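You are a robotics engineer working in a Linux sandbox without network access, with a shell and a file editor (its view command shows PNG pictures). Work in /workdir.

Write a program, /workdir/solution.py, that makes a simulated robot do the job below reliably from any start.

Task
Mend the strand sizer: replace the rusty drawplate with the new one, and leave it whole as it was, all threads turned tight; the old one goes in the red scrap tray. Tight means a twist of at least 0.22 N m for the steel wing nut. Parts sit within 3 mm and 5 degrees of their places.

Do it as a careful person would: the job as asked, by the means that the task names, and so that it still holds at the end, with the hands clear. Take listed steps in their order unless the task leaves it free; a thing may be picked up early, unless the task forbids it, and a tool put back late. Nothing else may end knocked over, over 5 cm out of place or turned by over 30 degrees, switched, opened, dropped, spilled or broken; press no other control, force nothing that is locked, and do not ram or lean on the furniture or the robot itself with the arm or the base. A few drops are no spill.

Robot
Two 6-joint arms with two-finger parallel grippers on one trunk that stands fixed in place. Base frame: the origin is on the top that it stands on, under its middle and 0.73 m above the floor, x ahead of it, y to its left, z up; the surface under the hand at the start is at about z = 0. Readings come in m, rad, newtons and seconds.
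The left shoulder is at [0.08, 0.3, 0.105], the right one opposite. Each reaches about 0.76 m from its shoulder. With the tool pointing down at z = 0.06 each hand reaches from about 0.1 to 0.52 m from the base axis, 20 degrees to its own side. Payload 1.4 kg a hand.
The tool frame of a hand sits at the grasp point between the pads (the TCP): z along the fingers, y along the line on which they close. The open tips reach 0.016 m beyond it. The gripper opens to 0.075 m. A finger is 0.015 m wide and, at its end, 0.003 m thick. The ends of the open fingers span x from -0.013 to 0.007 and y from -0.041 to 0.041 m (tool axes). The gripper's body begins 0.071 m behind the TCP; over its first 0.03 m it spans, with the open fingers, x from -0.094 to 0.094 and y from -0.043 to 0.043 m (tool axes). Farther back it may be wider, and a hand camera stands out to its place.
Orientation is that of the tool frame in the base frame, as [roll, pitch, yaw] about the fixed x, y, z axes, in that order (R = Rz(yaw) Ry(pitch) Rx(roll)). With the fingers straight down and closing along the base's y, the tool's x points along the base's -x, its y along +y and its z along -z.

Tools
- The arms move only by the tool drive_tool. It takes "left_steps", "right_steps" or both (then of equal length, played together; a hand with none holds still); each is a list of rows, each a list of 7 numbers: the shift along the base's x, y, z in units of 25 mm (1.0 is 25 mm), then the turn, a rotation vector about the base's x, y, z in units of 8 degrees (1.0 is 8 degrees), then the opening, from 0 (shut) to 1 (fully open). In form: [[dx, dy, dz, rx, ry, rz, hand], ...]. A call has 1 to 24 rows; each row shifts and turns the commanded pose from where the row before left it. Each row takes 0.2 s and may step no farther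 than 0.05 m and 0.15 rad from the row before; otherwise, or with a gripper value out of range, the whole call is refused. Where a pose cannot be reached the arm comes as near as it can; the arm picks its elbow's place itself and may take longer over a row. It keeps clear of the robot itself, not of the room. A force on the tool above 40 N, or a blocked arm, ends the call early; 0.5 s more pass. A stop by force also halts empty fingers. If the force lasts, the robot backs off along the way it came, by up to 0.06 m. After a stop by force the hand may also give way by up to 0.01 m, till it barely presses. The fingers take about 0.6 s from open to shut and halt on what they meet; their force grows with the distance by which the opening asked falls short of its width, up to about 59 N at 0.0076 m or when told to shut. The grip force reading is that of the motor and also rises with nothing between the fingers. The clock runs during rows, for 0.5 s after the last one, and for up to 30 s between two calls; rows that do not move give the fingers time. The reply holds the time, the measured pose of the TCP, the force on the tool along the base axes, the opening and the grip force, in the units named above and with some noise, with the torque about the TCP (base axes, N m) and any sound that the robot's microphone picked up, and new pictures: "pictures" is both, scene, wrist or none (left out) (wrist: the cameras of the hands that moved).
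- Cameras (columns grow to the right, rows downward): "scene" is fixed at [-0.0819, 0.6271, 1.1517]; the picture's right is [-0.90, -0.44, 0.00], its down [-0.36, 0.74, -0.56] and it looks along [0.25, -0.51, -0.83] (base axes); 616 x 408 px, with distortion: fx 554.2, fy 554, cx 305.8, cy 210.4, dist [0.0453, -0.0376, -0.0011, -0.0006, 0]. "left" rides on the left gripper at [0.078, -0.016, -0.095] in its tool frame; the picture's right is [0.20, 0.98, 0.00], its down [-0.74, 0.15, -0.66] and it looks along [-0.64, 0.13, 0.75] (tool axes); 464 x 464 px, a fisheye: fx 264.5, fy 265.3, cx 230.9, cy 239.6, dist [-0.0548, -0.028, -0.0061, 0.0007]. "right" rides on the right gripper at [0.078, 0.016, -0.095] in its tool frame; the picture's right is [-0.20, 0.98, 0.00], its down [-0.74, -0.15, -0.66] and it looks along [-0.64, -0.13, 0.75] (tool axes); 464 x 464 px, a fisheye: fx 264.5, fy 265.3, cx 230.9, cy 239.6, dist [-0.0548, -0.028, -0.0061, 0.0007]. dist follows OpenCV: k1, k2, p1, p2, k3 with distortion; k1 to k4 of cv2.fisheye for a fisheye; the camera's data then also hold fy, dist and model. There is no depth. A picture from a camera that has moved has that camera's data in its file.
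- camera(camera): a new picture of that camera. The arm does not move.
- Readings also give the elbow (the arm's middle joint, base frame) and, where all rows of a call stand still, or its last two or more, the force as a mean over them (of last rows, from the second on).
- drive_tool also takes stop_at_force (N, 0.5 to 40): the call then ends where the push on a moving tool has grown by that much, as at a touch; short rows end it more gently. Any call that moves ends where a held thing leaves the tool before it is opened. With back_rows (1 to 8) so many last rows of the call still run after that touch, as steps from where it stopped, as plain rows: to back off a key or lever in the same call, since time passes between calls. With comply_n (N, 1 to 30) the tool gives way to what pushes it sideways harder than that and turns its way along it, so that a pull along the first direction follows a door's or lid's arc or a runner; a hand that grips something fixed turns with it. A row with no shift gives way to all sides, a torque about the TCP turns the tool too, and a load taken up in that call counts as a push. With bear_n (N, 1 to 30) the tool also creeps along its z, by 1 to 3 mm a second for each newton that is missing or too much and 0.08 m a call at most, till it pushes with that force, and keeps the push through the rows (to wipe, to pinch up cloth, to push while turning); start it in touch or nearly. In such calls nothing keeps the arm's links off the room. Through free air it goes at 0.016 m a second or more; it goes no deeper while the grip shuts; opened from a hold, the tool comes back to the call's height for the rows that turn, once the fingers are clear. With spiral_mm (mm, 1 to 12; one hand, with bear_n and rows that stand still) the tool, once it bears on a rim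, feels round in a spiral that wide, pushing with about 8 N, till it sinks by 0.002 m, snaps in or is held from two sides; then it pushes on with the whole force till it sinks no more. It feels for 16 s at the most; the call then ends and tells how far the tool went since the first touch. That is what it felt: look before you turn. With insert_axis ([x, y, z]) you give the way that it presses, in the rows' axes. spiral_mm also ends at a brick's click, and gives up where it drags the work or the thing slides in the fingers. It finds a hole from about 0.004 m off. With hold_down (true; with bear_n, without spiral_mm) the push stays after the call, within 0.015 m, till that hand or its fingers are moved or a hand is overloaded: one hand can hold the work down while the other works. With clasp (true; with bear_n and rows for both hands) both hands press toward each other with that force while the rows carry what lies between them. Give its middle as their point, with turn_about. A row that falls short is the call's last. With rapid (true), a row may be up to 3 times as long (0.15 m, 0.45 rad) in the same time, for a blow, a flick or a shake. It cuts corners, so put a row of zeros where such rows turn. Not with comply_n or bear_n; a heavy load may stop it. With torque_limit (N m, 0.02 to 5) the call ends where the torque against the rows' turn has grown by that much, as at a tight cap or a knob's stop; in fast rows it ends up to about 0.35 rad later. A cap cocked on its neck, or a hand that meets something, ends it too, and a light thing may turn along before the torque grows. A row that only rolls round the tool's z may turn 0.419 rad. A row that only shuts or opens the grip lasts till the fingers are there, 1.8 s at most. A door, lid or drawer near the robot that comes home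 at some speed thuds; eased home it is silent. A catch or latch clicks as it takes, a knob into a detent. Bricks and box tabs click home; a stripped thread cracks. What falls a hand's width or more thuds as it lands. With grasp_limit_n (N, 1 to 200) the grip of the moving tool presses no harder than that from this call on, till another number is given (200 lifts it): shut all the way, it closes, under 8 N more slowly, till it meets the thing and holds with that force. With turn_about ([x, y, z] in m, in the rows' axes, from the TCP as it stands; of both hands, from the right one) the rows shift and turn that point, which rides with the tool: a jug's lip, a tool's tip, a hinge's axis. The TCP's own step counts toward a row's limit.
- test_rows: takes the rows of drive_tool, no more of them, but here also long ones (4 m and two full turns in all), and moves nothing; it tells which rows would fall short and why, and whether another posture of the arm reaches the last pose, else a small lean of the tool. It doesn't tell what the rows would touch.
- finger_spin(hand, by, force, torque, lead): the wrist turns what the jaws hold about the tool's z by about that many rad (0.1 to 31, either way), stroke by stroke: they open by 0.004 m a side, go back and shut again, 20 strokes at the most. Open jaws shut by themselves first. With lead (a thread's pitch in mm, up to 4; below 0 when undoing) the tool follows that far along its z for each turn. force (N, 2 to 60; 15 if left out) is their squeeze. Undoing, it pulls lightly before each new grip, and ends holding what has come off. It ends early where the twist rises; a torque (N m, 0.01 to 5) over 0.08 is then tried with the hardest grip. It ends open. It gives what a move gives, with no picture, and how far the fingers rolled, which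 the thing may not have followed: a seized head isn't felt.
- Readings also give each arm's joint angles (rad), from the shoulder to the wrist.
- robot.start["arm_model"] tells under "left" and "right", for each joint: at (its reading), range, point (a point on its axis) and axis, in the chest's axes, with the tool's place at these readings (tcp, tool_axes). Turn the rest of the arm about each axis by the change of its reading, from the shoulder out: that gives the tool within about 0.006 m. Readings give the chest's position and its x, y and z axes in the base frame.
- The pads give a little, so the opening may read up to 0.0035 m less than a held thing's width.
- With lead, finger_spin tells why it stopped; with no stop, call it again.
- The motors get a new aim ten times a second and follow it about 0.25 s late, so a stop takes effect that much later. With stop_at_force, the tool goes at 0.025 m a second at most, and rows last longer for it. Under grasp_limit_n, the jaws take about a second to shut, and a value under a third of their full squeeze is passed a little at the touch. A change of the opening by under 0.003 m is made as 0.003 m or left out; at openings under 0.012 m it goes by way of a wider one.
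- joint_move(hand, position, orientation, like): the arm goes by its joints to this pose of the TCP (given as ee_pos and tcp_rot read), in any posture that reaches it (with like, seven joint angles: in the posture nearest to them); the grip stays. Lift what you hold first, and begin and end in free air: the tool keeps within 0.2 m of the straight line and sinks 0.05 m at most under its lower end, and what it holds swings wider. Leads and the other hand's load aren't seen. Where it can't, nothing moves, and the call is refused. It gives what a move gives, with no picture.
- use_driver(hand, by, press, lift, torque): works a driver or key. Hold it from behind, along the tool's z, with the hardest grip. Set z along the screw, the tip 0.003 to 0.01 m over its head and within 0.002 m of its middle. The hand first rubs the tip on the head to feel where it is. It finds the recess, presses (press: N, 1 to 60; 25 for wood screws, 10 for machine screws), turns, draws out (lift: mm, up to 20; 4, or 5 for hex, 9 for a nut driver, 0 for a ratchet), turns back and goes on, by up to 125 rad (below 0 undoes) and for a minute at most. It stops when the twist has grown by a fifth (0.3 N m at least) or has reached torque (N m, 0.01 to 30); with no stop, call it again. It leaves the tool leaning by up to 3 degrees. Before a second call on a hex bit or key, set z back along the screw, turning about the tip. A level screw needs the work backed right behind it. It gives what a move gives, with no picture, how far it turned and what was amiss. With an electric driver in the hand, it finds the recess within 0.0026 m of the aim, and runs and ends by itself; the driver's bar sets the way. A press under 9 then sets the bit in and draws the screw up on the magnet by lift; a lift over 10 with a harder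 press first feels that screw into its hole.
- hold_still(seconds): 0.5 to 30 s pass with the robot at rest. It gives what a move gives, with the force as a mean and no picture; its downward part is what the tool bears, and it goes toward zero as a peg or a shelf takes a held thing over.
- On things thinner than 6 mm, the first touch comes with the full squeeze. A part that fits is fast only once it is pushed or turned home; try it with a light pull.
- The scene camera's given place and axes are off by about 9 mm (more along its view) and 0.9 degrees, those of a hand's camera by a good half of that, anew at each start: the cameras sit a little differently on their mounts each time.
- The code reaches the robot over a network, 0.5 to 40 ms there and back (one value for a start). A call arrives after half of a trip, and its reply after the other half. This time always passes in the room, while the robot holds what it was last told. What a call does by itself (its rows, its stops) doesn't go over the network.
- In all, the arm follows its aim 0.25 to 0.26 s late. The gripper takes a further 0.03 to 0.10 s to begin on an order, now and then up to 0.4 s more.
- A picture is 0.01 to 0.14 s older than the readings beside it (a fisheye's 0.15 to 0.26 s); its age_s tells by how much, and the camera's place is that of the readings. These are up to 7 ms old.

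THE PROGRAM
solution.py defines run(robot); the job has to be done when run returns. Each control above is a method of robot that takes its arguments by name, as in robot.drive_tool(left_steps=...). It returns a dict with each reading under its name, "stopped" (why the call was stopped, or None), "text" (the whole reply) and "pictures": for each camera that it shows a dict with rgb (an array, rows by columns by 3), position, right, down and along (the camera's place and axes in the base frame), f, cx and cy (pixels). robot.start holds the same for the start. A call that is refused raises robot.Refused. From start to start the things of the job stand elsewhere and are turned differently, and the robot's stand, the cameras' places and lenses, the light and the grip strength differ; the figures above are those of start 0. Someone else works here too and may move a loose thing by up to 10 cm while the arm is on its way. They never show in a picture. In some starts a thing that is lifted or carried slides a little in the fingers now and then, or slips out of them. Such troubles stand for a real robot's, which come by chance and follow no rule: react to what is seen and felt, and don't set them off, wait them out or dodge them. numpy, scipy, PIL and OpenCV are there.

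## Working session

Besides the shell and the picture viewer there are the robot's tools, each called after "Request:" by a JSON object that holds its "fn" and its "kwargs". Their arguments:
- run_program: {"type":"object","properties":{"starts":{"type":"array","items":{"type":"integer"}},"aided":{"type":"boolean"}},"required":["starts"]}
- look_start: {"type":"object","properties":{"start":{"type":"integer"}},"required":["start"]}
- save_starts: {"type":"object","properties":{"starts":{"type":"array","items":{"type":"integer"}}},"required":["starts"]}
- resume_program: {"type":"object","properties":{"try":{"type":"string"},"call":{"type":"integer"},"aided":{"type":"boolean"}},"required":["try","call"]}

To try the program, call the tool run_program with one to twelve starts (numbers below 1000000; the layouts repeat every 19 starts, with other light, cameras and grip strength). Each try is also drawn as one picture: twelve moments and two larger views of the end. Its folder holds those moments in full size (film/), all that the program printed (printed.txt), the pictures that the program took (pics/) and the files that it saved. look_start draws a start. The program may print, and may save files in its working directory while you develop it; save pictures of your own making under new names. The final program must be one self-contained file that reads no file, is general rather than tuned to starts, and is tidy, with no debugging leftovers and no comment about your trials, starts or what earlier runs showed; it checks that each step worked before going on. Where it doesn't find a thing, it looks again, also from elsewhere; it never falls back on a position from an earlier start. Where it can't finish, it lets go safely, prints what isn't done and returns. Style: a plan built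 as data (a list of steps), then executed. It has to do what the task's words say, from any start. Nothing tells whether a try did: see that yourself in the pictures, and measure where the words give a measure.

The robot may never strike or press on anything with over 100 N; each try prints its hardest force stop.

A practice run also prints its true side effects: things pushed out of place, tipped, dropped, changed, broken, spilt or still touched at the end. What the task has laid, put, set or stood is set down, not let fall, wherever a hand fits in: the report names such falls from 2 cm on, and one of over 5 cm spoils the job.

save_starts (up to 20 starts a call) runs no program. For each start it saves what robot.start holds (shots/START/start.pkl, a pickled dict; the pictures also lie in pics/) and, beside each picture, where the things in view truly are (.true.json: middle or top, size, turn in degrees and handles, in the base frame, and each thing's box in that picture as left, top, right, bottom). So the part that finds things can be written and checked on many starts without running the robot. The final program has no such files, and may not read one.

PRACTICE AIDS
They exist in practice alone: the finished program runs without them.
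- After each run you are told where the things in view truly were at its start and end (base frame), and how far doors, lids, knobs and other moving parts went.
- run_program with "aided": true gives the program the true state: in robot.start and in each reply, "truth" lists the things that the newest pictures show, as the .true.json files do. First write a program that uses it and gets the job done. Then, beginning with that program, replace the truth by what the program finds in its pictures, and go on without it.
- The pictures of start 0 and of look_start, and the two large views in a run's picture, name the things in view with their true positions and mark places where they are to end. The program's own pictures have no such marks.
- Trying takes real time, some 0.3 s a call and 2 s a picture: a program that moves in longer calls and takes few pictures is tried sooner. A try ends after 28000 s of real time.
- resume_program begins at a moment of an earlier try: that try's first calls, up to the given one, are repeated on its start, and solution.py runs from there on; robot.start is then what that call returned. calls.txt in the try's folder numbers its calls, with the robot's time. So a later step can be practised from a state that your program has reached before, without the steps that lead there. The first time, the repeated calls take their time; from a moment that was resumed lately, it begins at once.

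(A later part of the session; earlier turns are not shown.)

```bash
cd /workdir && sed -n 1,420p src/g_job.py
```

```text
from f_bench import *  # dev


# ---------------------------------------------------------------- moving about

REST_HEIGHT, VIEW_HEIGHT, BERTH = 0.165, 0.185, 9 * MM
MEETING = (0.24, 0, 0.195)  # where the two hands meet, in the robot's frame


def swept(tools, gap, load=None, held=None):
    """Points all over a hand and its load, at each of these tool poses."""
    points = np.vstack([hand_points(gap)] + ([carry(held, load.points)] if load else []))
    return np.vstack([carry(tool, points) for tool in tools])


class Mover:
    """Takes the hands about the bench, one at a time, and looks for things."""

    def __init__(self, robot):
        self.robot, self.bench = robot, Bench()
        self.arms = [Arm(robot, side) for side in ("left", "right")]

    def nearest(self, at):
        return min(self.arms, key=lambda arm: arm.polar(pose(at))[1])

    def travel(self, arm, goal):
        for other in self.arms:
            if other is not arm:
                self.rest(other)
        self.go(arm, goal)

    def crowding(self, arm, tools):
        """By how much, in sum, the hand and its load come too close to the bench and its things at these poses."""
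        points = swept(tools, arm.gap, arm.load, arm.held)
        return (BERTH - np.minimum(self.bench.clearances(points, arm.load), points[:, 2])).clip(0).sum()

    def route(self, arm, goal):
        """The lowest level way round the shoulder to above a pose that is not crowded, or else the least crowded."""
        start, best, least = arm.tool, None, np.inf
        ends, lowest = (arm.polar(start), arm.polar(goal)), max(start[2, 3], goal[2, 3])
        way, turn = np.linalg.norm((goal - start)[:2, 3]), np.linalg.norm((ends[1] - ends[0])[2:])
        stations = np.linspace(*ends, 3 + 2 * int(max(way / 0.022, turn / 0.3)))
        bow = np.outer(np.sin(np.linspace(0, np.pi, len(stations))), (0, 1, 0, 0, 0))
        for outward, height in product((0, -0.08, 0.05), np.arange(lowest, max(lowest + MM, 0.196), 0.006)):
            path = [arm.at_polar(height, *station) for station in stations + outward * bow]
            if self.crowding(arm, path) < 0.9 * least:
                with suppress(Trouble):
                    path = [arm.eased(tool)[0] for tool in path]
                    if (crowding := self.crowding(arm, path)) < 0.9 * least:
                        best, least = path, crowding
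            if not least:
                break
        return best, least

    def go(self, arm, goal):
        """Go up, round the shoulder and down to a pose."""
        path, arm.resting = self.route(arm, goal)[0], False
        if path is None:
            raise Trouble(f"the {arm.side} arm finds no way")
        legs = [path[:1]] if path[0][2, 3] > arm.tool[2, 3] + 4 * MM else []
        legs += [path[2::2], [goal]] if path[0][2, 3] > goal[2, 3] + 4 * MM else [[*path[2:-1:2], goal]]
        for leg in legs:
            arm.unhindered(arm.move(*leg, stride=0.028 if arm.load else 0.035))
        arm.arrive()

    def rest(self, arm):
        if not arm.resting:
            self.go(arm, arm.drawn_in(REST_HEIGHT, -10 * DEG, 0))
            arm.resting = True

    def withdraw(self):
        for arm in self.arms:
            self.rest(arm)

    def scene_view(self):
        self.withdraw()
        view = View(self.robot.camera(camera="scene")["pictures"]["scene"])
        view.pose = self.arms[0].stand @ view.read
        return view

    def sweep(self, arm, azimuth=45):
        """Pictures from a raised hand, from the robot's middle round to the hand's own side."""
        for roll in (45, -25, -90):
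            self.travel(arm, arm.drawn_in(VIEW_HEIGHT, azimuth * DEG, roll * DEG))
            yield self.bench.look(arm)

    def close_views(self, at, size):
        """Pictures of something of this size at a point, from close by and from three sides."""
        arm, views = self.nearest(at), []
        azimuth, radius = arm.polar(pose(at))[:2]
        for roll in (-60, 0, 60):
            for back, height in product((0, 0.05, 0.1), np.arange(min(at[2] + 0.045 + size / 2, REST_HEIGHT), 0.2, 0.01)):
                tool = arm.at_polar(height, azimuth, np.clip(radius - back, 0.14, 0.45), roll * DEG) @ pose(EX * -0.02)
                if arm.strain(tool) < 0.5 and self.bench.clearance(swept(arm.eased(tool)[:1], 0.075)) > 15 * MM:
                    self.travel(arm, tool)
                    if arm.grip < 1 and not arm.load:
                        arm.open(0.075)
                    views.append(self.bench.look(arm))
                    break
        return views

    def views(self):
        """Pictures of the whole bench, from one place after another."""
        yield self.scene_view()
        for azimuth, arm in product((5, 30), self.arms[::-1]):
            yield from self.sweep(arm, azimuth)

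    def find(self, thing, views):
        """Find the tray or the rack in these pictures, or else anywhere on the bench."""
        if not (self.bench.find(views, thing) or any(self.bench.find([view], thing) for view in self.views())):
            raise Trouble(f"the {thing.name} is nowhere to be seen")

    def find_sizer(self):
        bench = self.bench
        for view in self.views():
            fit = spot(view, bench.landmark()[0], "green", 94 * MM, bench.parts["clamp bar"].size[:2], least=0.4)
            if fit:
                eye, seen = view.pose[:3, 3], fit.found[:3, 3]
                sizer = pose(eye + (seen - eye) * eye[2] / (eye[2] - seen[2]), upright(fit.found))
                for arm in self.arms:
                    arm.anchor(sizer, on_top(20 * MM, 2 * DEG, 2 * MM))
                bench.sizer.place, bench.robot.place = pose(), inv(sizer)
                view.pose = inv(sizer) @ view.pose
                bench.bare |= plain_cells(view)[0]
                return
        raise Trouble("the sizer is nowhere to be seen")

    def survey(self):
        """Find the sizer, the tray, the rack with the new plate, and the bench's bare places."""
        bench = self.bench
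        if bench.sizer.place is None:
            for arm in self.arms:
                bench.know_fingers(arm, View(self.robot.start["pictures"][arm.side]))
            self.find_sizer()
        views = [view for arm in self.arms for view in self.sweep(arm)]
        bench.robot.place = motion(np.mean([arm.state[arm.STAND] for arm in self.arms], axis=0)) @ self.arms[0].stand
        bench.find_leaflet(views)
        for thing in (bench.rack, bench.tray):
            self.find(thing, views)

    def within_reach(self, at):
        ahead = carry(inv(self.bench.robot.place), at)[0]
        return ahead > -0.06 and 0.11 < self.nearest(at).polar(pose(at))[1] < 0.56

    def tours(self, part):
        """Sets of pictures that between them show all places where a part may have got to."""
        yield self.close_views(np.r_[part.last_known[:2], 0.06], part.size.max())
        for arm in sorted(self.arms, key=lambda arm: arm is not self.nearest(part.last_known)):
            yield list(self.sweep(arm))
        for at in box((0, 0.1), both(0.09), [0.11]):
            yield self.close_views(np.array(at), part.size.max())
        yield [self.scene_view()]

    def in_seat(self, part, seat, play):
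        """Whether a part has fallen into a seat close to where it was lost, or has got caught there."""
        if np.linalg.norm((part.last_known - seat[:3, 3])[:2]) > 0.04:
            return False
        views = self.close_views(carry(seat, part.middle), part.size.max())
        if part.thin:
            return any(self.bench.seated(view, part, seat, play) for view in views)
        return self.bench.identify(views, part, [seat @ spin(yaw * DEG) for yaw in range(0, 180 if part.pieces is NUT else 1, 12)])

    def seek(self, part):
        """Find a part that has slipped or was moved. It may be in its seat, or lie anywhere and anyhow."""
        bench, size, tried = self.bench, part.size.max(), []
        if self.in_seat(part, part.seat, 0.5 * MM) or part is bench.new and self.in_seat(part, bench.rack.place @ RACKED, 6 * MM):
            return
        for views in self.tours(part):
            oddities = [(area / (0.1 + np.linalg.norm((at - part.last_known)[:2])), at) for view in views
                        for area, at in bench.oddities(view, part) if area > size * part.size[2] / 8 and self.within_reach(at)]
            for _, at in sorted(oddities, key=lambda oddity: -oddity[0])[:4]:
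                if all(np.linalg.norm((at - other)[:2]) > 0.2 * size + 5 * MM for other in tried):
                    tried.append(at)
                    close = self.close_views(at, size)
                    spots = [spot for view in close for _, spot in bench.oddities(view, part)]
                    spots = [spot for spot in spots if np.linalg.norm((spot - at)[:2]) < 0.5 * size + 0.015]
                    if spots and bench.identify(close, part, bench.guesses(part, np.median(spots, axis=0))):
                        return
        raise Trouble(f"the {part.name} is nowhere to be seen")


# ---------------------------------------------------------------- taking and placing parts

class Handler(Mover):
    """Takes parts, and sets them down on the bench or into their places."""

    def holder(self, part):
        return next((arm for arm in self.arms if arm.load is part), None)

    def choose(self, part, *places):
        """The arm and the grasp that serve best to take a part and to bring it to these places."""
        bench, charted, floor = self.bench, self.bench.charted(), part.lowest(part.place) - 0.3 * MM
        # These two are modelled too large, so a slight overlap with them is only a drawback.
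        rough = [thing for thing in (bench.robot, bench.leaflet) if thing.place is not None]

        def cost(arm, grasp, place):
            first = place @ grasp.tool
            roll, points = abs(arm.polar(first)[2]), swept([first], grasp.opening)
            if first[2, 2] > -0.72 or roll > MOST_ROLL - 5 * DEG or points[:, 2].min() < floor:
                return np.inf
            room, loose = bench.clearance(points + EZ * 2 * MM, part, *rough), np.min([thing.distance(points) for thing in rough], 0)
            if room < 0.5 * MM or (loose == 0).mean() > 0.1:
                return np.inf
            room = min(room, loose.min())
            tools = [place @ grasp.tool for place in places]
            if part.round or grasp.makeshift:
                tools = [arm.at_polar(tool[2, 3], *arm.polar(tool)[:2]) for tool in tools]
            onward = sum(4 * arm.strain(tool) + 0.3 * arm.polar(tool)[1] for tool in tools)
            if grasp.makeshift:
                left = tipping(self.stance(part, grasp, inv(grasp.tool)))
                onward = min(onward, 1) + grasp.makeshift + 3 * max(0, left - 30 * DEG) * (not part.thin)
                onward += 2 * (part is bench.new and not self.passable(arm, part, grasp))
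            return (4 * arm.strain(first) + 0.3 * arm.polar(first)[1] + onward
                    + 0.01 * roll + slant(first) + 3 * abs(grasp.tool[1, 3])
                    + 20 * max(0, 12 * MM - room) + 200 * max(0, 3 * MM - room) + 30 * (loose == 0).mean()
                    + sum(0.5 * (apart(tool, first, 0.05) < 0.01) for tool in part.tried)
                    + (not part.mounted) * (1 - at_cells(charted, points[points[:, 2] < first[2, 3] + 0.11]).mean()))

        least, best = np.inf, None
        for grasp in part.grasps + ([] if part.mounted else sorted(part.makeshifts(), key=lambda grasp: grasp.makeshift)):
            turns = [0, np.pi] if part.pieces is BAR and not (part.mounted or grasp.makeshift) else [0]
            for arm, turn in product(self.arms, turns) if grasp.makeshift < least else ():
                value = cost(arm, grasp, part.place @ spin(turn)) + 0.3 * turn
                if value < least:
                    least, best = value, (arm, grasp, part.place @ spin(turn))
        if best is None:
            bench.forget(part)
            raise Trouble(f"no hand gets at the {part.name}")
        arm, grasp, part.place = best
        return arm, grasp

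    @staticmethod
    def beyond(part, place, tool, way):
        """The shift this way that takes the fingertips from round a part to just clear of it and of its stud."""
        points = carry(place, part.shape.corners)
        if part.round and place[2, 3] > POST_TOP:
            points = np.vstack([points, [*place[:2, 3], STUD_TOP]])
        return way * (((points - tool[:3, 3]) @ way).max() + TIP + 10 * MM)

    def above(self, part, place, tool):
        return self.beyond(part, place, tool, unit(EZ - tool[:3, 1] * tool[2, 1]))

    def way_out(self, part, place, tool):
        """The poses by which the hand leaves a part. A finger that lies under it goes out level, so as not to lift it."""
        if abs(tool[2, 1]) < 0.5:
            return [shifted(tool, self.above(part, place, tool))]
        clear = shifted(tool, self.beyond(part, place, tool, unit(tool[:3, 2] * (-1, -1, 0))) + EZ * MM)
        return [clear, shifted(clear, EZ * 0.02), shifted(levelled(clear), EZ * 0.045)]

    def reach_for(self, arm, part, grasp):
        """Bring the open fingers round a part, steering by pictures."""
        rise = self.above(part, part.place, part.place @ grasp.tool)
        self.travel(arm, shifted(part.place @ grasp.tool, rise))
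        arm.open(grasp.opening)
        self.watch(arm, part)
        arm.settle(shifted(part.place @ grasp.tool, rise), 2 * MM)
        arm.unhindered(arm.creep(shifted(part.place @ grasp.tool, unit(rise) * 2 * MM), 12 * MM, stop_at_force=25))
        self.watch(arm, part, strict=not grasp.makeshift)
        arm.settle(part.place @ grasp.tool, MM)

    def watch(self, arm, part, strict=True):
        """Take a picture, and see where exactly a loose part is."""
        view = self.bench.look(arm)
        if not (part.mounted or self.bench.follow(view, part)) and strict:
            self.bench.forget(part)
            raise Trouble(f"the {part.name} is not where it was")

    @staticmethod
    def grip(arm, part, grasp):
        arm.open(grasp.width + 4 * MM, max(grasp.width - 9 * MM, 0), grasp_limit_n=200)
        if not max(-4.5 * MM, 0.7 * MM - grasp.width) < arm.gap - grasp.width < 2 * MM:
            raise Trouble(f"the fingers did not close on the {part.name}")

    def lift(self, arm, part, grasp, place):
        """Draw a gripped part straight up from a place till it is free, and see how it has come along."""
        arm.load, arm.grasp, arm.held = part, grasp, inv(arm.tool) @ place
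        if part.thin:
            self.bench.look(arm, just_gripped=True)
        self.draw_up(arm)
        self.bench.look(arm)

    @staticmethod
    def draw_up(arm):
        part, place = arm.load, arm.tool @ arm.held
        threaded = np.linalg.norm((place - part.home)[:2, 3]) < 0.01
        rise = part.entry + 10 * MM - place[2, 3] if threaded else min(0.026, REST_HEIGHT - arm.tool[2, 3])
        if rise > 2 * MM:
            arm.unhindered(arm.creep(shifted(arm.tool, EZ * rise), 8 * MM, stop_at_force=30))

    def pick(self, part, *places):
        """The arm that holds a part, after picking it up if none does."""
        if not self.holder(part):
            arm, grasp = self.choose(part, *places)
            part.tried.append(part.place @ grasp.tool)
            self.reach_for(arm, part, grasp)
            place = self.bench.forget(part)
            self.grip(arm, part, grasp)
            self.lift(arm, part, grasp, place)
            part.tried = []
        return self.holder(part)

    def take(self, part, *places):
        """The arm that holds a part properly. One that lies awkwardly or far off is first set up near its home."""
        for _ in range(3):
            arm = self.pick(part, *places)
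            over = arm.at_polar(part.entry + 0.02, *arm.polar(part.home)[:2])
            stretched = part.round and arm is not self.nearest(part.home[:3, 3]) and arm.strain(over) > 3 * DEG
            if not (arm.grasp.makeshift or stretched):
                return arm
            if part.thin and self.passable(arm, part, arm.grasp):
                self.square_up(self.hand_over(arm))
            else:
                self.park(arm)
        raise Trouble(f"no hand takes the {part.name} properly")

    @staticmethod
    def passable(arm, plate, grasp):
        """Whether a plate, held by its edges, sticks out on the camera's side, and with that end which belongs on
        the other hand's side of the sizer."""
        return carry(inv(grasp.tool), plate.middle)[0] > 30 * MM and grasp.tool[1, 0] * np.sign(arm.shoulder[1]) < -0.93

    def hand_over(self, giver):
        """Pass a plate that is held by its edges to the other hand, which takes it by its faces."""
        part, shown, (taker,) = giver.load, copy(giver.load), set(self.arms) - {giver}
        inward = (90 if giver.side == "right" else -90) * DEG
        self.travel(giver, self.bench.robot.place @ downward(MEETING, 0, 45 * DEG, inward))
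        self.bench.look(giver)
        grasp = min((grasp for grasp in part.grasps if grasp.tool[1, 3] * giver.held[0, 1] > 0),
                    key=lambda grasp: 4 * taker.strain(self.freed(part, 10 * MM) @ grasp.tool) + slant(grasp.tool))
        shown.place = giver.tool @ giver.held
        if shown.place[2, 2] < 0:
            shown.place = shown.place @ pose(2 * part.middle, rot(EY * np.pi))
        try:
            self.go(taker, shown.place @ grasp.tool @ pose(EZ * -0.04))
            taker.open(grasp.opening)
            for back in (32 * MM, 0):
                view = self.bench.look(taker)
                view.blinds.append((fingers(giver.gap), inv(view.pose) @ giver.tool))
                self.bench.follow(view, shown)
                taker.settle(shown.place @ grasp.tool @ pose(EZ * -back), MM)
            self.grip(taker, part, grasp)
            giver.load, taker.load, taker.grasp, taker.held = None, part, grasp, inv(taker.tool) @ shown.place
        finally:
            for arm in (taker, giver):
                if not (arm.load or arm.resting):
                    arm.open(arm.gap + 5 * MM, arm.gap + 12 * MM)
                    arm.move(arm.tool @ pose(EZ * -0.05), stride=0.015)
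                    self.rest(arm)
        self.bench.look(taker, just_gripped=True)
        return taker

    @staticmethod
    def lower(arm, tool, beyond=5 * MM):
        """Go down to a pose and a little beyond, till the load bears. Tells how far above the pose that was."""
        near, stopped = shifted(tool, EZ * 5 * MM), None
        if arm.tool[2, 3] > near[2, 3] + 3 * MM:
            stopped = arm.creep(near, 8 * MM, stop_at_force=18)
        stopped = stopped or arm.creep(shifted(tool, -EZ * beyond), 2 * MM, stop_at_force=8)
        if stopped and "force" not in stopped:
            arm.unhindered(stopped)
        return arm.tool[2, 3] - tool[2, 3]

    def release(self, arm, place):
        """Let go of a load that comes to rest at this place, and draw the fingers clear of it."""
        part, grasp = arm.load, arm.grasp
        arm.relax()
        way = self.way_out(part, arm.tool @ arm.held, arm.tool)
        arm.load, part.place = None, place
        if len(way) > 1:
            arm.open(grasp.width + 6 * MM)
        else:
            arm.open(grasp.width + 4 * MM, grasp.opening)
        arm.unhindered(arm.move(*way, stride=0.015))

    def lay_down(self, arm, toward):
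        """Let go of a plate. One that stands on its edge sinks flat, leaning on a finger all the way."""
        part = arm.load
        if arm.grasp.makeshift:
            return self.release(arm, arm.tool @ arm.held)
        arm.relax()
        start, stand = arm.tool, upright(arm.tool @ arm.held)
        way = np.sign(stand[:3, 0] @ toward)
        tips, aims, gaps = start[2, 3] - stand[2, 3] - TIP, [], []
        for lean in np.repeat(np.arange(0, 91, 6), 2) * DEG:
            reach, height = part.size[2] * np.sin(lean), np.clip(part.size[2] * np.cos(lean) - 20 * MM, 6 * MM, tips)
            gap = 12 * MM + 63 * MM * np.sin(lean) ** 2
            shift = way * stand[:3, 0] * (reach + 2 * MM - gap / 2) * (lean > 0) + EZ * (height - tips)
            aims.append(arm.aim_for(shifted(start, shift)))
            gaps.append(gap / 0.075)
        arm.load, part.place = None, stand @ pose((way * 1.5 * MM, 0, 1.5 * MM), rot(EY * way * np.pi / 2))
        arm.unhindered(arm.drive(aims, gaps))
        arm.unhindered(arm.move(shifted(arm.tool, EZ * 0.06), stride=0.015))

    @staticmethod
    def stance(part, grasp, held):
        """How a held part can be set down: upright, or as nearly so as the hand can lean. A flat plate stays flat."""
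        tool, hand = inv(held), hand_points(grasp.width + 6 * MM)
        if part.thin:
            return part.laid(rot(EY * np.sign(tool[0, 2]) * np.pi / 2)) if grasp.makeshift else pose()
        lean, axis = np.arccos(np.clip(-tool[2, 2], -1, 1)), unit(np.cross(EZ, tool[:3, 2]))
        for most in np.arange(55 if part.round else 42, -1, -5) * DEG:
            place = part.laid(rot(axis * max(lean - most, 0)))
            if (carry(place @ tool, hand)[:, 2] > 0.1 * (TIP - hand[:, 2]) - MM).all():
                break
        return place

    def bare_places(self, arm, part, grasp, held, stance, reserved, span):
        """Places on bare bench for a part in this stance, those close to its home first."""
        bench = self.bench
        room, charted = bench.elbow_room(reserved), bench.charted()
        cells, lean = GRID[::4, ::4].reshape(-1, 3), slant(stance @ inv(held))
        offsets = (cells - arm.shoulder)[:, :2]
        usable = (at_cells(room, cells) > 25 * MM) & (abs(np.linalg.norm(offsets, axis=1) - 0.28) < span - 0.03 * lean)
        usable &= carry(inv(bench.robot.place), cells)[:, 0] > 0.09
        cells, azimuths, options = cells[usable], heading(offsets[usable].T), []
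        way = np.linalg.norm((cells - part.home[:3, 3])[:, :2], axis=1)
        for yaw in np.arange(-180, 180, 30 if part.round and lean < 0.3 else 15) * DEG:
            place = spin(yaw) @ stance
            tool = place @ inv(held)
            least = at_cells(room, cells[:, None] + carry(place, part.points)).min(1)
```

```bash
cd /workdir && sed -n 420,785p src/g_job.py
```

```text
            least = at_cells(room, cells[:, None] + carry(place, part.points)).min(1)
            hand = swept([tool], grasp.opening)[hand_points(0)[:, 2] > -0.11]
            known = at_cells(charted, cells[:, None] + hand).all(1)
            roll = abs(wrap(arm.polar(tool)[2] + arm.azimuth(tool[:3, 3]) - azimuths))
            inward = -lean * np.cos(heading(tool[:3, 2]) - azimuths)
            cost = way - 2 * least.clip(0, 0.04) + 0.01 * roll + 0.05 * inward
            good = known & (least > 12 * MM) & (roll < 100 * DEG) & (inward < 0.2)
            options += [(value, shifted(place, at)) for value, at in zip(cost[good], cells[good])]
        return [place for _, place in sorted(options, key=lambda option: option[0])]

    def parking(self, arm, part, grasp, held, reserved=()):
        """A place for a part with room for the hand: close by, or else farther off, or else as the part lay."""
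        stance, lying = self.stance(part, grasp, held), part.laid(grasp.lay)
        for wish, berth in (((stance, list(reserved), 0.12), 18 * MM), ((stance, [], 0.24), 10 * MM), ((lying, [], 0.2), 10 * MM)):
            awkward = []
            for place in self.bare_places(arm, part, grasp, held, *wish):
                if len(awkward) > 4 or any(np.linalg.norm((place - other)[:2, 3]) < 0.04 for other in awkward):
                    continue
                tool = place @ inv(held)
                tools = [shifted(levelled(tool), EZ * 0.03), shifted(tool, EZ * 0.02), tool, *self.way_out(part, place, tool)]
                if self.bench.clearance(swept(tools, grasp.opening), part) > berth and max(map(arm.strain, tools)) < 0.1 * DEG:
                    if arm.load is not part or self.route(arm, tools[0])[1] == 0:
                        return place
                    awkward.append(place)
            if awkward:
                return awkward[0]
        raise Trouble(f"there is no bare place for the {part.name}")

    def set_down(self, arm, place, leeway=6 * MM):
        """Lower the load from just above a place till it bears there."""
        arm.settle(shifted(place @ inv(arm.held), EZ * 0.015), 2 * MM)
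        if self.lower(arm, place @ inv(arm.held), 8 * MM) > leeway:
            raise Trouble(f"something is in the way of the {arm.load.name}")

    def park(self, arm):
        """Set the load down on the bench. The bar's place is kept free for it; a place that fails is not tried again."""
        part, bar, reserved = arm.load, self.bench.parts["clamp bar"], []
        if bar.mounted:
            porter, grasp = self.choose(bar, self.freed(bar))
            reserved = [copy(bar)]
            reserved[0].place = self.parking(porter, bar, grasp, inv(grasp.tool))
        place = self.parking(arm, part, arm.grasp, arm.held, reserved)
        self.bench.shunned.append(place[:3, 3])
        self.travel(arm, shifted(levelled(place @ inv(arm.held)), EZ * 0.03))
        self.bench.look(arm)
        self.set_down(arm, place)
        self.bench.shunned.pop()
        place = arm.tool @ arm.held
        if part.thin:
            self.lay_down(arm, place[:3, 0])
        elif tipping(place) < 70 * DEG:
            self.release(arm, pose([*place[:2, 3], part.lowest(place)], upright(place)))
        else:
            self.release(arm, place)
        self.watch(arm, part)

    @staticmethod
    def freed(part, by=6 * MM):
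        """A part's place straight above its home, just free of the sizer."""
        return pose([*part.home[:2, 3], part.entry + by])

    def sidestep(self, arm):
        """Take a plate to the side of the sizer, so that it passes the studs at a distance."""
        beside = shifted(self.freed(arm.load, 10 * MM), EX * np.sign(arm.shoulder[0]) * 0.045)
        self.travel(arm, beside @ inv(arm.held))
        self.bench.look(arm)

    def square_up(self, arm):
        """Stand a plate on the sizer's base, where it cannot fall between the slack fingers, and grip it anew."""
        part, grasp = arm.load, arm.grasp
        stand = shifted(part.home, EX * np.sign(arm.shoulder[0]) * 0.031)
        self.sidestep(arm)
        arm.unhindered(arm.move(shifted(stand, EZ * 0.02) @ inv(arm.held), stride=0.015))
        self.bench.look(arm)
        self.set_down(arm, stand, 15 * MM)
        arm.relax()
        stand = upright(pose([*(arm.tool @ arm.held)[:2, 3], stand[2, 3]], arm.tool @ arm.held))
        arm.open(grasp.width + 4 * MM)
        arm.settle(stand @ grasp.tool)
        self.grip(arm, part, grasp)
        self.lift(arm, part, grasp, stand)

    @staticmethod
    def aim(arm, place, aside=0.0):
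        """The tool pose that brings the load to a place, or some mm aside. A round part keeps its turn."""
        if arm.load.round:
            place = pose(place[:3, 3], upright(arm.tool @ arm.held))
        return shifted(place, EY * aside * MM) @ inv(arm.held)

    def insert(self, arm, roll=0.0):
        """Bring the load over its place, line it up by pictures and lower it till it is seated. Where it catches,
        it is drawn up and tried anew, also a little to either side."""
        part = arm.load
        if part.thin and np.linalg.norm((arm.tool @ arm.held)[:2, 3]) > 0.01:
            self.sidestep(arm)
        over = self.freed(part, 10 * MM) @ inv(arm.held)
        self.travel(arm, arm.at_polar(over[2, 3], *arm.polar(over)[:2], roll) if part.round else over)
        entered, catch, seated = (-7 * MM, 6, 9 * MM) if part.thin else (-4 * MM, 12, 3.5 * MM)
        for aside in (0, 0, 1.5, -1.5):
            for rise, within in ((7 * MM, MM), (4 * MM, 0.6 * MM)):
                self.bench.look(arm)
                if part.thin and apart(inv(arm.grasp.tool), arm.held, 0.07) > 14 * MM:
                    raise Trouble(f"the {part.name} sits askew in the fingers")
                arm.settle(self.aim(arm, self.freed(part, rise), aside), within)
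            free = arm.force[2] + catch
            if (self.lower(arm, self.aim(arm, self.freed(part, entered), aside), 2 * MM) < MM and arm.force[2] < free
                    and self.lower(arm, self.aim(arm, part.seat)) < seated):
                return
            self.draw_up(arm)
        raise Trouble(f"the {part.name} does not go in")


# ---------------------------------------------------------------- the steps of the job

STROKE_END, WINGS_PASS = 90 * DEG, 64 * MM


class Job(Handler):

    def take_off(self, part):
        """Set a part on the bench, unless it stands there already."""
        if self.holder(part) or part.lowest(part.place) > 4 * MM or slant(part.place) > 3 * DEG:
            self.park(self.pick(part, self.freed(part)))

    def put_on(self, part):
        if not part.mounted:
            arm = self.take(part, self.freed(part), part.home)
            self.insert(arm)
            self.release(arm, part.home)
            if not self.bench.seated(self.bench.look(arm), part, part.home):
                self.bench.forget(part)
                raise Trouble(f"the {part.name} does not sit in its place")
        part.place, part.mounted = part.home, True

    def in_tray(self, part):
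        corners = carry(inv(self.bench.tray.place) @ part.place, part.shape.corners)
        return (abs(corners) < self.bench.tray.size * (0.5, 0.5, 1) + 5 * MM).all()

    def scrap(self, part):
        """Lay the plate in the tray. If it has fallen in, one try is made to lay it down anew."""
        if self.holder(part) or part.fell or not self.in_tray(part):
            part.fell = False
            arm = self.pick(part, *[self.freed(part)] * part.mounted, self.bench.tray.place)
            if np.linalg.norm(arm.tool[:2, 3]) < 0.03 and not arm.grasp.makeshift:
                self.sidestep(arm)
            self.into_tray(arm)
            self.watch(arm, part)
            if not self.in_tray(part):
                raise Trouble(f"the {part.name} does not lie in the tray")

    def into_tray(self, arm):
        tray, stance = self.bench.tray, self.stance(arm.load, arm.grasp, arm.held)
        foot = pose((0 if arm.grasp.makeshift else -24 * MM, 0, 4 * MM))
        stand = min((foot @ spin(turn) @ stance for turn in (0, np.pi)),
                    key=lambda stand: abs(arm.polar(tray.place @ stand @ inv(arm.held))[2]))
        self.travel(arm, shifted(tray.place @ stand, EZ * 0.04) @ inv(arm.held))
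        view = self.bench.look(arm)
        if not self.bench.follow(view, tray):
            self.find(tray, [view])
            raise Trouble("the tray is not where it was")
        arm.settle(shifted(tray.place @ stand, EZ * 0.03) @ inv(arm.held), 2 * MM)
        if self.lower(arm, tray.place @ stand @ inv(arm.held), 8 * MM) > 12 * MM:
            raise Trouble("the plate did not reach the tray's floor")
        self.lay_down(arm, tray.place[:3, 0])

    # ---- the wing nuts

    @staticmethod
    def on_nut(arm, part, roll):
        at = carry(part.place, part.grasps[0].tool[:3, 3])
        return arm.at_polar(at[2], *arm.polar(pose(at))[:2], roll)

    def rolling(self, arm, part, to, lead=0.0):
        """The commands that roll the hand round a stud, rising by `lead` for each rad."""
        start = arm.polar(arm.tool)[2]
        rolls = np.linspace(start, to, 2 + int(abs(to - start) / 0.402))[1:]
        return arm.way(arm.aim, [shifted(self.on_nut(arm, part, roll), EZ * lead * (roll - start)) for roll in rolls])

    def stroke(self, arm, part, to, limit):
        """Turn a gripped nut along its thread. Tells why the turn stopped short, or None."""
        start, lead = arm.polar(arm.tool)[2], PITCH / (2 * np.pi)
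        stopped = arm.drive(self.rolling(arm, part, to, lead), torque_limit=limit)
        turned = arm.polar(arm.tool)[2] - start
        part.place = shifted(part.place @ spin(turned), EZ * lead * turned)
        return stopped

    def regrip(self, arm, part, roll):
        """Open wide, roll back over the wings and take the hub again."""
        aims = [arm.aim] + self.rolling(arm, part, roll)
        arm.unhindered(arm.drive(aims, [WINGS_PASS / 0.075] * len(aims)))
        self.grip(arm, part, part.grasps[0])

    @staticmethod
    def wing_roll(arm, part, way):
        """The roll at which the fingers lie along the wings, at the start of a stroke this way round."""
        roll = heading(part.place[:3, 0]) - arm.azimuth(part.place[:3, 3])
        return wrap(roll + way * 30 * DEG, np.pi) - way * 30 * DEG

    def take_hub(self, part, way):
        """Take a nut that is on its stud by its hub. Where the wings were misjudged, a light grip finds the way."""
        arm, grasp = self.nearest(part.place[:3, 3]), part.grasps[0]
        over = self.above(part, part.place, part.place @ grasp.tool)
        self.travel(arm, shifted(self.on_nut(arm, part, self.wing_roll(arm, part, way)), over))
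        arm.open(WINGS_PASS)
        self.bench.look(arm)
        roll = arm.polar(arm.tool)[2]
        arm.settle(shifted(self.on_nut(arm, part, roll), over), 2 * MM)
        arm.unhindered(arm.creep(shifted(self.on_nut(arm, part, roll), EZ * 2 * MM), 12 * MM, stop_at_force=25))
        self.bench.follow_nut(self.bench.look(arm), part)
        for _ in range(7):
            roll = self.wing_roll(arm, part, way)
            arm.unhindered(arm.drive(self.rolling(arm, part, roll)))
            arm.settle(self.on_nut(arm, part, roll), MM)
            arm.open(0, grasp_limit_n=8)
            if arm.gap < grasp.width - 6 * MM:
                self.bench.forget(part)
                raise Trouble(f"the {part.name} is not on its stud")
            if arm.gap < grasp.width + 1.5 * MM:
                self.grip(arm, part, grasp)
                return arm
            arm.open(WINGS_PASS)
            part.place = part.place @ spin(27 * DEG)
        raise Trouble(f"the fingers do not get at the hub of the {part.name}")

    @staticmethod
    def comes_off(arm):
        """Whether the gripped nut follows a light pull."""
        start, aim = arm.tool, arm.aim
        arm.creep(shifted(start, EZ * 7 * MM), 3.5 * MM)
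        if arm.tool[2, 3] - start[2, 3] > 4 * MM:
            return True
        arm.drive(arm.line(arm.aim, aim, 7 * MM))
        return False

    def unscrew(self, part):
        if part.mounted:
            arm = self.take_hub(part, 1)
            for _ in range(20):
                stopped = self.stroke(arm, part, STROKE_END, 0.35)
                if (stopped or part.place[2, 3] > THREAD_TOP - 2 * MM) and self.comes_off(arm):
                    self.lift(arm, part, part.grasps[0], shifted(self.bench.forget(part), EZ * 6 * MM))
                    break
                arm.unhindered(stopped)
                self.regrip(arm, part, -STROKE_END)
            else:
                raise Trouble(f"the {part.name} does not come off")
        self.take_off(part)

    def start_thread(self, part):
        """Set a nut on its stud and give it half a turn, bearing on it lightly. It must then resist a pull."""
        arm = self.take(part, self.freed(part))
        self.insert(arm, STROKE_END)
        arm.relax()
        part.place = pose([*part.seat[:2, 3], arm.tool[2, 3] - arm.grasp.tool[2, 3] - MM], upright(arm.tool @ arm.held))
        self.stroke(arm, part, -STROKE_END, 0.3)
        if self.comes_off(arm):
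            self.bench.forget(part)
            raise Trouble(f"the {part.name} does not catch its thread")
        part.place[2, 3] = THREAD_TOP - PITCH / 2
        part.mounted, arm.load = True, None
        self.regrip(arm, part, STROKE_END)
        return arm

    def screw_on(self, part):
        arm = self.take_hub(part, -1) if part.mounted else self.start_thread(part)
        for _ in range(20):
            if self.stroke(arm, part, -STROKE_END, 0.3):
                break
            self.regrip(arm, part, STROKE_END)
        else:
            raise Trouble(f"the {part.name} does not get tight")
        if part.place[2, 3] > part.home[2, 3] + 3 * MM:
            raise Trouble(f"the {part.name} stopped short of its collar")
        self.tighten(arm, part)
        arm.relax()
        arm.open(part.grasps[0].width + 6 * MM, WINGS_PASS)
        arm.unhindered(arm.move(shifted(arm.tool, self.above(part, part.place, arm.tool)), stride=0.015))
        self.bench.follow_nut(self.bench.look(arm), part)

    @staticmethod
    def tighten(arm, part):
        """Turn on in small steps till the twist is well over what is asked."""
        enough = max(arm.torque[2] + 0.35, 0.5)
        for _ in range(15):
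            arm.unhindered(arm.drive([arm.aim @ spin(4 * DEG)] * 3))
            print('   tz', arm.torque[2], np.degrees(arm.polar(arm.tool)[2]))  # dev
            if arm.torque[2] > enough:
                return
        raise Trouble(f"the {part.name} does not get tight")

    # ---- going through the plan

    def clear_hands(self):
        """Bring each working hand up into free air; an empty one opens first."""
        for arm in self.arms:
            if arm.load:
                self.draw_up(arm)
            elif not arm.resting:
                arm.open(min(arm.gap + 0.02, 0.075))
                arm.move(shifted(arm.tool, EZ * np.clip(0.155 - arm.tool[2, 3], 0.005, 0.05)), stride=0.015)
            if abs(arm.tool[2, 1]) > 0.5:
                arm.move(shifted(levelled(arm.tool), EZ * 0.01))

    def recover(self, afresh):
        """After a trouble: free the hands and find what is lost. To start `afresh`, a load is set down. The new
        plate would fall flat, and is gripped anew instead."""
        self.clear_hands()
        for arm in self.arms:
            if arm.load is self.bench.new and not arm.grasp.makeshift:
                self.square_up(arm)
            elif afresh and arm.load and not arm.load.thin:
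                self.park(arm)
        for part in self.bench.parts.values():
            if part.place is None and not self.holder(part) and not (part is self.bench.new and self.bench.racked):
                self.seek(part)
                if part.off_seat() < 4 * MM:
                    part.place, part.mounted = pose(part.seat[:3, 3], part.place if part.round else None), True

    def attempt(self, action, *arguments):
        """Do something, and anew after each trouble. Tells whether it is done."""
        for tried in range(8):
            try:
                if tried:
                    self.recover(afresh=tried % 3 == 0)
                action(*arguments)
                return True
            except (Trouble, self.robot.Refused, ValueError, cv2.error) as trouble:
                print(f"Trouble: {trouble}")
                import traceback; traceback.print_exc() if not isinstance(trouble, Trouble) else 0  # dev
        return False

    def let_go(self):
        """Set down what is held, and draw both hands back."""
        self.clear_hands()
        for arm in self.arms:
            if arm.load:
                self.park(arm)
        self.withdraw()


PLAN = [
    ("survey", None),
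    ("unscrew", "right wing nut"),
    ("unscrew", "left wing nut"),
    ("take_off", "left collar"),
    ("take_off", "right collar"),
    ("take_off", "clamp bar"),
    ("scrap", "rusty plate"),
    ("put_on", "new plate"),
    ("put_on", "clamp bar"),
    ("put_on", "right collar"),
    ("put_on", "left collar"),
    ("screw_on", "left wing nut"),
    ("screw_on", "right wing nut"),
    ("withdraw", None),
]


def run(robot):
    job = Job(robot)
    for index, (step, name) in enumerate(PLAN):
        if not job.attempt(getattr(job, step), *([job.bench.parts[name]] if name else [])):
            job.attempt(job.let_go)
            print("Not done:", "; ".join(f"{step} {name or ''}".replace("_", " ").strip() for step, name in PLAN[index:]))
            return
    print("The sizer is mended, and the rusty plate lies in the scrap tray.")
```

```bash
cd /workdir && cat src/e_arm.py src/a_geom.py
```

```text
from d_things import *  # dev


# ---------------------------------------------------------------- the arms

MOST_ROLL = 150 * DEG


class Trouble(Exception):
    """A step did not come out as it should."""


class Chain:
    """The joints of one arm, as the robot describes them."""

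    USED = [0, 1, 3, 4, 5, 6]

    def __init__(self, model, chest):
        self.zero, self.range = (np.array(model[key])[self.USED] for key in ("at", "range"))
        self.points = carry(chest, np.array(model["point"])[self.USED])
        self.axes = unit(np.array(model["axis"])[self.USED] @ chest[:3, :3].T)
        self.tool = chest @ pose(model["tcp"], Rotation.from_matrix(np.transpose(model["tool_axes"])).as_matrix())

    def forward(self, angles):
        """The tool's pose, and how it moves with each joint."""
        frame, axes, points = np.eye(4), [], []
        for turn, axis, point in zip(rot(self.axes * (angles - self.zero)[:, None]), self.axes, self.points):
            axes.append(frame[:3, :3] @ axis)
            points.append(carry(frame, point))
            frame = frame @ pose(point - turn @ point, turn)
        frame = frame @ self.tool
        return frame, np.hstack([np.cross(axes, frame[:3, 3] - points), axes]).T

    def inverse(self, goal, angles):
        for _ in range(40):
            frame, rates = self.forward(angles)
            miss = np.r_[goal[:3, 3] - frame[:3, 3], rotvec(goal[:3, :3] @ frame[:3, :3].T)]
            if abs(miss).max() < 2e-5:
                return angles
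            step = np.linalg.solve(rates.T @ rates + 1e-6 * np.eye(6), rates.T @ miss)
            angles = angles + step * min(1, 0.4 / abs(step).max())
        return None

    def leeway(self, angles):
        return -1.0 if angles is None else min((angles - self.range[:, 0]).min(), (self.range[:, 1] - angles).min())


class Arm:
    """One arm. It learns from its pictures how its true pose in the sizer's frame differs from its readings."""

    STAND, OFFSET, SAG, MOUNT, PLAY = slice(0, 6), slice(6, 12), slice(12, 15), slice(15, 21), slice(21, 27)
    PLAY_SIZE = np.array([0.15, 0.12, 0.2, 0.3, 0.3, 0.3]) * DEG

    def __init__(self, robot, side):
        start = robot.start
        self.robot, self.side, self.stand = robot, side, pose()
        self.chain = Chain(start["arm_model"][side], pose(start["chest position"], np.transpose(start["chest axes"])))
        self.state = np.zeros(27)
        self.state[self.SAG] = 0.0, 0.09, 0.0
        self.doubt = np.diag(np.r_[np.zeros(6), np.full(6, 2 * DEG), np.full(3, 0.05), np.full(3, 4.5 * MM),
                                   np.full(3, 0.35 * DEG), self.PLAY_SIZE] ** 2)
        self.angles = np.array(start[side + "_joint angles"])[Chain.USED]
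        self.take(start)
        self.aim, self.grip = self.reading, 1.0
        self.load, self.grasp, self.held, self.resting = None, None, None, False
        self.mount = inv(self.reading) @ View(start["pictures"][side]).read

    # ---- where the hand is

    def anchor(self, sizer, doubt):
        """From now on, reckon in the frame of the sizer, which has about this pose in the base frame."""
        self.stand = inv(sizer)
        self.doubt[self.STAND, self.STAND] = doubt

    def take(self, reply):
        """Note the readings of a reply."""
        side = self.side
        self.reply = reply
        self.reading = pose(reply[side + "_ee_pos"], Rotation.from_euler("xyz", reply[side + "_tcp_rot"]).as_matrix())
        self.gap = reply[side + "_finger_gap"]
        self.force = self.stand[:3, :3] @ reply[side + "_wrist_force"]
        self.torque = self.stand[:3, :3] @ reply[side + "_ft_torque"]
        rough = np.array(reply[side + "_joint angles"])[Chain.USED]
        exact = self.chain.inverse(self.reading, rough)
        angles = rough if exact is None else exact
        kept = np.ones(27)
        kept[self.PLAY] = np.exp(-abs(angles - self.angles) / 0.25 - 0.02)
        self.state, self.doubt = kept * self.state, np.outer(kept, kept) * self.doubt
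        self.doubt[self.PLAY, self.PLAY] += np.diag((1 - kept[self.PLAY] ** 2) * self.PLAY_SIZE ** 2)
        self.angles = angles

    def bend(self, state, angles):
        """How far the joints truly are from their readings."""
        levers = -self.chain.forward(angles)[1][2, 1:4]
        return state[self.OFFSET] + state[self.PLAY] + np.r_[0, state[self.SAG] * (levers - 0.15), 0, 0]

    def tool_at(self, state, angles):
        return motion(state[self.STAND]) @ self.stand @ self.chain.forward(angles + self.bend(state, angles))[0]

    def camera_at(self, state):
        return self.tool_at(state, self.angles) @ motion(state[self.MOUNT]) @ self.mount

    def hand_at(self, state):
        """The tool's pose in the camera's frame."""
        return inv(motion(state[self.MOUNT]) @ self.mount)

    tool = property(lambda self: self.tool_at(self.state, self.angles))
    camera = property(lambda self: self.camera_at(self.state))
    hand = property(lambda self: self.hand_at(self.state))
    shoulder = property(lambda self: carry(motion(self.state[self.STAND]) @ self.stand, self.chain.points[0]))

    def rates(self, predict, state):
        back = inv(predict(state))
        return np.column_stack([six_of(back @ predict(state + d)) for d in np.eye(27) * 1e-5]) / 1e-5

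    def expect(self, predict):
        """A pose that follows from the state, and its doubt."""
        rates = self.rates(predict, self.state)
        return predict(self.state), rates @ self.doubt @ rates.T + spread(0.1 * MM, 0.03 * DEG)

    def learn(self, predict, fit):
        """Correct the state by a pose that was measured in a picture."""
        noise = np.linalg.inv(fit.info + np.linalg.inv(spread(0.1, 1.0))) + spread(0.1 * MM, 0.03 * DEG)
        state = self.state
        for _ in range(3):
            rates = self.rates(predict, state)
            gain = self.doubt @ rates.T @ np.linalg.inv(rates @ self.doubt @ rates.T + noise)
            state = self.state + gain @ (six_of(inv(predict(state)) @ fit.place) + rates @ (state - self.state))
        doubt = self.doubt - gain @ rates @ self.doubt
        self.state, self.doubt = state, (doubt + doubt.T) / 2

    # ---- moving

    def azimuth(self, point):
        return heading(np.asarray(point) - self.shoulder)

    def polar(self, tool):
        """A tool pose as azimuth and radius round the shoulder, roll, and the two parts of its lean."""
        azimuth, lean = self.azimuth(tool[:3, 3]), np.cross(-EZ, tool[:3, 2])
        lean = unit(lean) * slant(tool)
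        roll = wrap(heading(rot(-lean) @ -tool[:3, 0]) - azimuth)
        return np.array([azimuth, np.linalg.norm((tool[:3, 3] - self.shoulder)[:2]), roll, *lean[:2]])

    def at_polar(self, height, azimuth, radius, roll=0.0, *lean):
        at = np.r_[self.shoulder[:2] + radius * np.array([np.cos(azimuth), np.sin(azimuth)]), height]
        return pose(at, rot([*(lean or (0, 0)), 0]) @ downward(at, azimuth + roll)[:3, :3])

    def drawn_in(self, height, azimuth, roll):
        """A pose close to the shoulder; azimuth and roll count toward the robot's middle."""
        inward = 1 if self.side == "right" else -1
        return self.at_polar(height, heading(self.stand[:3, 0]) + inward * azimuth, 0.2, inward * roll)

    def solve(self, goal):
        """The joint readings at which the tool truly has this pose, or None."""
        azimuth, _, roll = self.polar(goal)[:3]
        seed = np.array([(azimuth - heading(self.stand[:3, 0])) * np.sign(self.chain.axes[0, 2]), 0.1, 1.7, 1.2,
                         np.pi / 2, roll * np.sign(self.chain.axes[5, 2])])
        true = self.chain.inverse(inv(motion(self.state[self.STAND]) @ self.stand) @ goal, seed)
        return None if true is None else true - self.bend(self.state, true - self.bend(self.state, true))

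    def eased(self, goal):
        """A pose, leaning outward no more than it takes to reach it, and the joint readings for it."""
        lean, (outward, radius, roll) = 0.0, self.polar(goal)[:3]
        while lean < 30 * DEG and abs(roll) < MOST_ROLL and radius < 0.6:
            leaning = pose(goal[:3, 3], tilt(lean, outward) @ goal[:3, :3])
            angles = self.solve(leaning)
            lack = 0.02 - self.chain.leeway(angles)
            if lack <= 0:
                return leaning, angles
            lean += min(0.45 * lack + 0.1 * DEG, 6 * DEG)
        raise Trouble(f"the {self.side} arm does not reach a pose")

    def strain(self, goal):
        """The lean that the arm would have to add to reach a pose, and more if the wrist is rolled near its end."""
        try:
            leaning, angles = self.eased(goal)
            return np.linalg.norm(rotvec(leaning @ inv(goal))) + 0.3 * max(0, abs(angles[5]) + 0.15 - self.chain.range[5, 1])
        except Trouble:
            return np.inf

    def aim_for(self, goal):
        return self.chain.forward(self.eased(goal)[1])[0]

    def drive(self, aims, grips=None, picture=False, **options):
        """Play commanded poses, one a row. Tells why the call stopped, or None."""
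        grips = grips or [self.grip] * len(aims)
        for first in range(0, len(aims), 24):
            rows, at = [], self.aim
            for aim, grip in zip(aims[first:first + 24], grips[first:]):
                step = np.r_[aim[:3, 3] - at[:3, 3], rotvec(aim @ inv(at))].round(4)  # the robot takes no finer steps
                at = pose(at[:3, 3] + step[:3], rot(step[3:]) @ at[:3, :3])
                rows.append([*(step[:3] / 0.025), *(step[3:] / (8 * DEG)), float(grip)])
            shots = {"pictures": "wrist"} if picture and first + 24 >= len(aims) else {}
            self.take(self.robot.drive_tool(**{self.side + "_steps": rows}, **shots, **options))
            self.grip = rows[-1][6]
            cut = self.reply["stopped"] or "out of reach" in self.reply["text"]
            self.aim = self.reading if cut else at
            if self.load and self.gap < max(self.grasp.width - 5.5 * MM, 0.7 * MM):
                lost, self.load = self.load, None
                lost.fell, lost.last_known = True, self.tool[:3, 3]
                raise Trouble(f"the {lost.name} has slipped out of the fingers")
            if cut:
                return self.reply["stopped"] or "out of reach"
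        return None

    @staticmethod
    def line(start, end, stride):
        """Commanded poses on the straight way between two. A mere roll may go in longer rows."""
        shift, turn = end[:3, 3] - start[:3, 3], rotvec(end @ inv(start))
        way, angle = np.linalg.norm(shift), np.linalg.norm(turn)
        off_axis = np.linalg.norm(np.cross(turn, start[:3, 2]))
        count = min(max(way / stride, angle / 0.145), max(way / (1.3 * MM), angle / 0.41, off_axis / (2 * DEG)))
        count = max(1, int(np.ceil(count)))
        return [pose(start[:3, 3] + shift * t, rot(turn * t) @ start[:3, :3]) for t in np.arange(1, count + 1) / count]

    def way(self, start, goals, stride=0.035):
        aims = [start]
        for goal in goals:
            aims += self.line(aims[-1], self.aim_for(goal), stride)
        return aims[1:]

    def move(self, *goals, stride=0.035, **options):
        return self.drive(self.way(self.aim, goals, stride), **options)

    def creep(self, goal, stride=0.01, **options):
        """A short move that allows for how far the soft joints now trail their command."""
        lag = (self.aim[:3, 3] - self.reading[:3, 3]).clip(-3 * MM, 3 * MM)
        twist = rotvec(self.aim @ inv(self.reading)).clip(-DEG, DEG)
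        aim = self.aim_for(goal)
        return self.drive(self.line(self.aim, pose(aim[:3, 3] + lag, rot(twist) @ aim[:3, :3]), stride), **options)

    def arrive(self):
        """In free air the tool ends close to its command. If not, it is held up, or a stop has changed the command."""
        astray = apart(self.aim, self.reading, 0.1)
        held_up = astray > 8 * MM and np.linalg.norm(self.force) > 4
        if held_up:
            self.relax()
        if astray > 5 * MM:
            self.aim = self.reading
        self.unhindered(held_up and "something holds it up")

    def settle(self, goal, within=0.7 * MM):
        for _ in range(5):
            if apart(self.eased(goal)[0], self.tool, 0.06) < within:
                return
            self.unhindered(self.creep(goal))

    def unhindered(self, stopped):
        if stopped:
            raise Trouble(f"the {self.side} arm was stopped: {stopped}")

    def relax(self):
        """Take the command back to where the tool is, so that it presses on nothing."""
        self.drive(self.line(self.aim, self.reading, 0.01))

    def open(self, *gaps, **options):
        return self.drive([self.aim] * len(gaps), [np.clip(gap / 0.075, 0, 1) for gap in gaps], **options)

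    def picture(self):
        return View(self.robot.camera(camera=self.side)["pictures"][self.side])
from contextlib import suppress
from copy import copy
from itertools import chain, product

import cv2
import numpy as np
from scipy.spatial import ConvexHull
from scipy.spatial.transform import Rotation

MM = 0.001
DEG = np.pi / 180
EX, EY, EZ = np.eye(3)


# ---------------------------------------------------------------- rigid motions

def rot(vector):
    return Rotation.from_rotvec(np.array(vector, float)).as_matrix()


def rotvec(matrix):
    return Rotation.from_matrix(matrix[:3, :3]).as_rotvec()


def pose(at=(0, 0, 0), turn=None):
    out = np.eye(4)
    out[:3, 3] = at
    if turn is not None:
        out[:3, :3] = turn[:3, :3]
    return out


def inv(frame):
    return pose(-frame[:3, :3].T @ frame[:3, 3], frame[:3, :3].T)


def carry(frame, points):
    return np.asarray(points, float) @ frame[:3, :3].T + frame[:3, 3]


def motion(six):
    """The rigid motion of a shift and a rotation vector."""
    return pose(six[:3], rot(six[3:]))


def six_of(frame):
    return np.r_[frame[:3, 3], rotvec(frame)]


def apart(one, other, lever):
    """How far two poses are from each other, with 1 rad counted as `lever`."""
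    return np.linalg.norm(six_of(inv(one) @ other) * np.repeat([1, lever], 3))


def spin(angle):
    return pose(turn=rot(EZ * angle))


def shifted(frame, by):
    return pose(frame[:3, 3] + by, frame)


def unit(vector):
    return vector / (np.linalg.norm(vector, axis=-1, keepdims=True) + 1e-12)


def wrap(angle, period=2 * np.pi):
    return (angle + period / 2) % period - period / 2


def slant(frame):
    """The angle between a frame's z and the vertical."""
    return np.arccos(min(abs(frame[2, 2]), 1))


def tipping(place):
    """The angle by which a frame's z has turned away from pointing up."""
    return np.arccos(place[2, 2].clip(-1, 1))


def upright(place):
    """A pose turned the shortest way till its z points up."""
    return pose(place[:3, 3], rot(unit(np.cross(place[:3, 2], EZ)) * tipping(place)) @ place[:3, :3])


def levelled(tool):
    """A tool pose turned about its own x till the fingers close along a level line."""
    return tool @ pose(turn=rot(EX * np.arctan2(tool[2, 1], -tool[2, 2])))


def heading(vector):
    return np.arctan2(vector[1], vector[0])


def tilt(lean, toward):
    """The turn that makes downward fingers lean toward a heading."""
    return rot(lean * np.array([np.sin(toward), -np.cos(toward), 0]))


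def downward(at, yaw, lean=0.0, toward=0.0):
    """A tool pose with the fingers down and the camera looking along `yaw`; the fingers may lean."""
    return pose(at, tilt(lean, toward) @ rot(EZ * yaw) @ np.diag([-1.0, 1, -1]))
```

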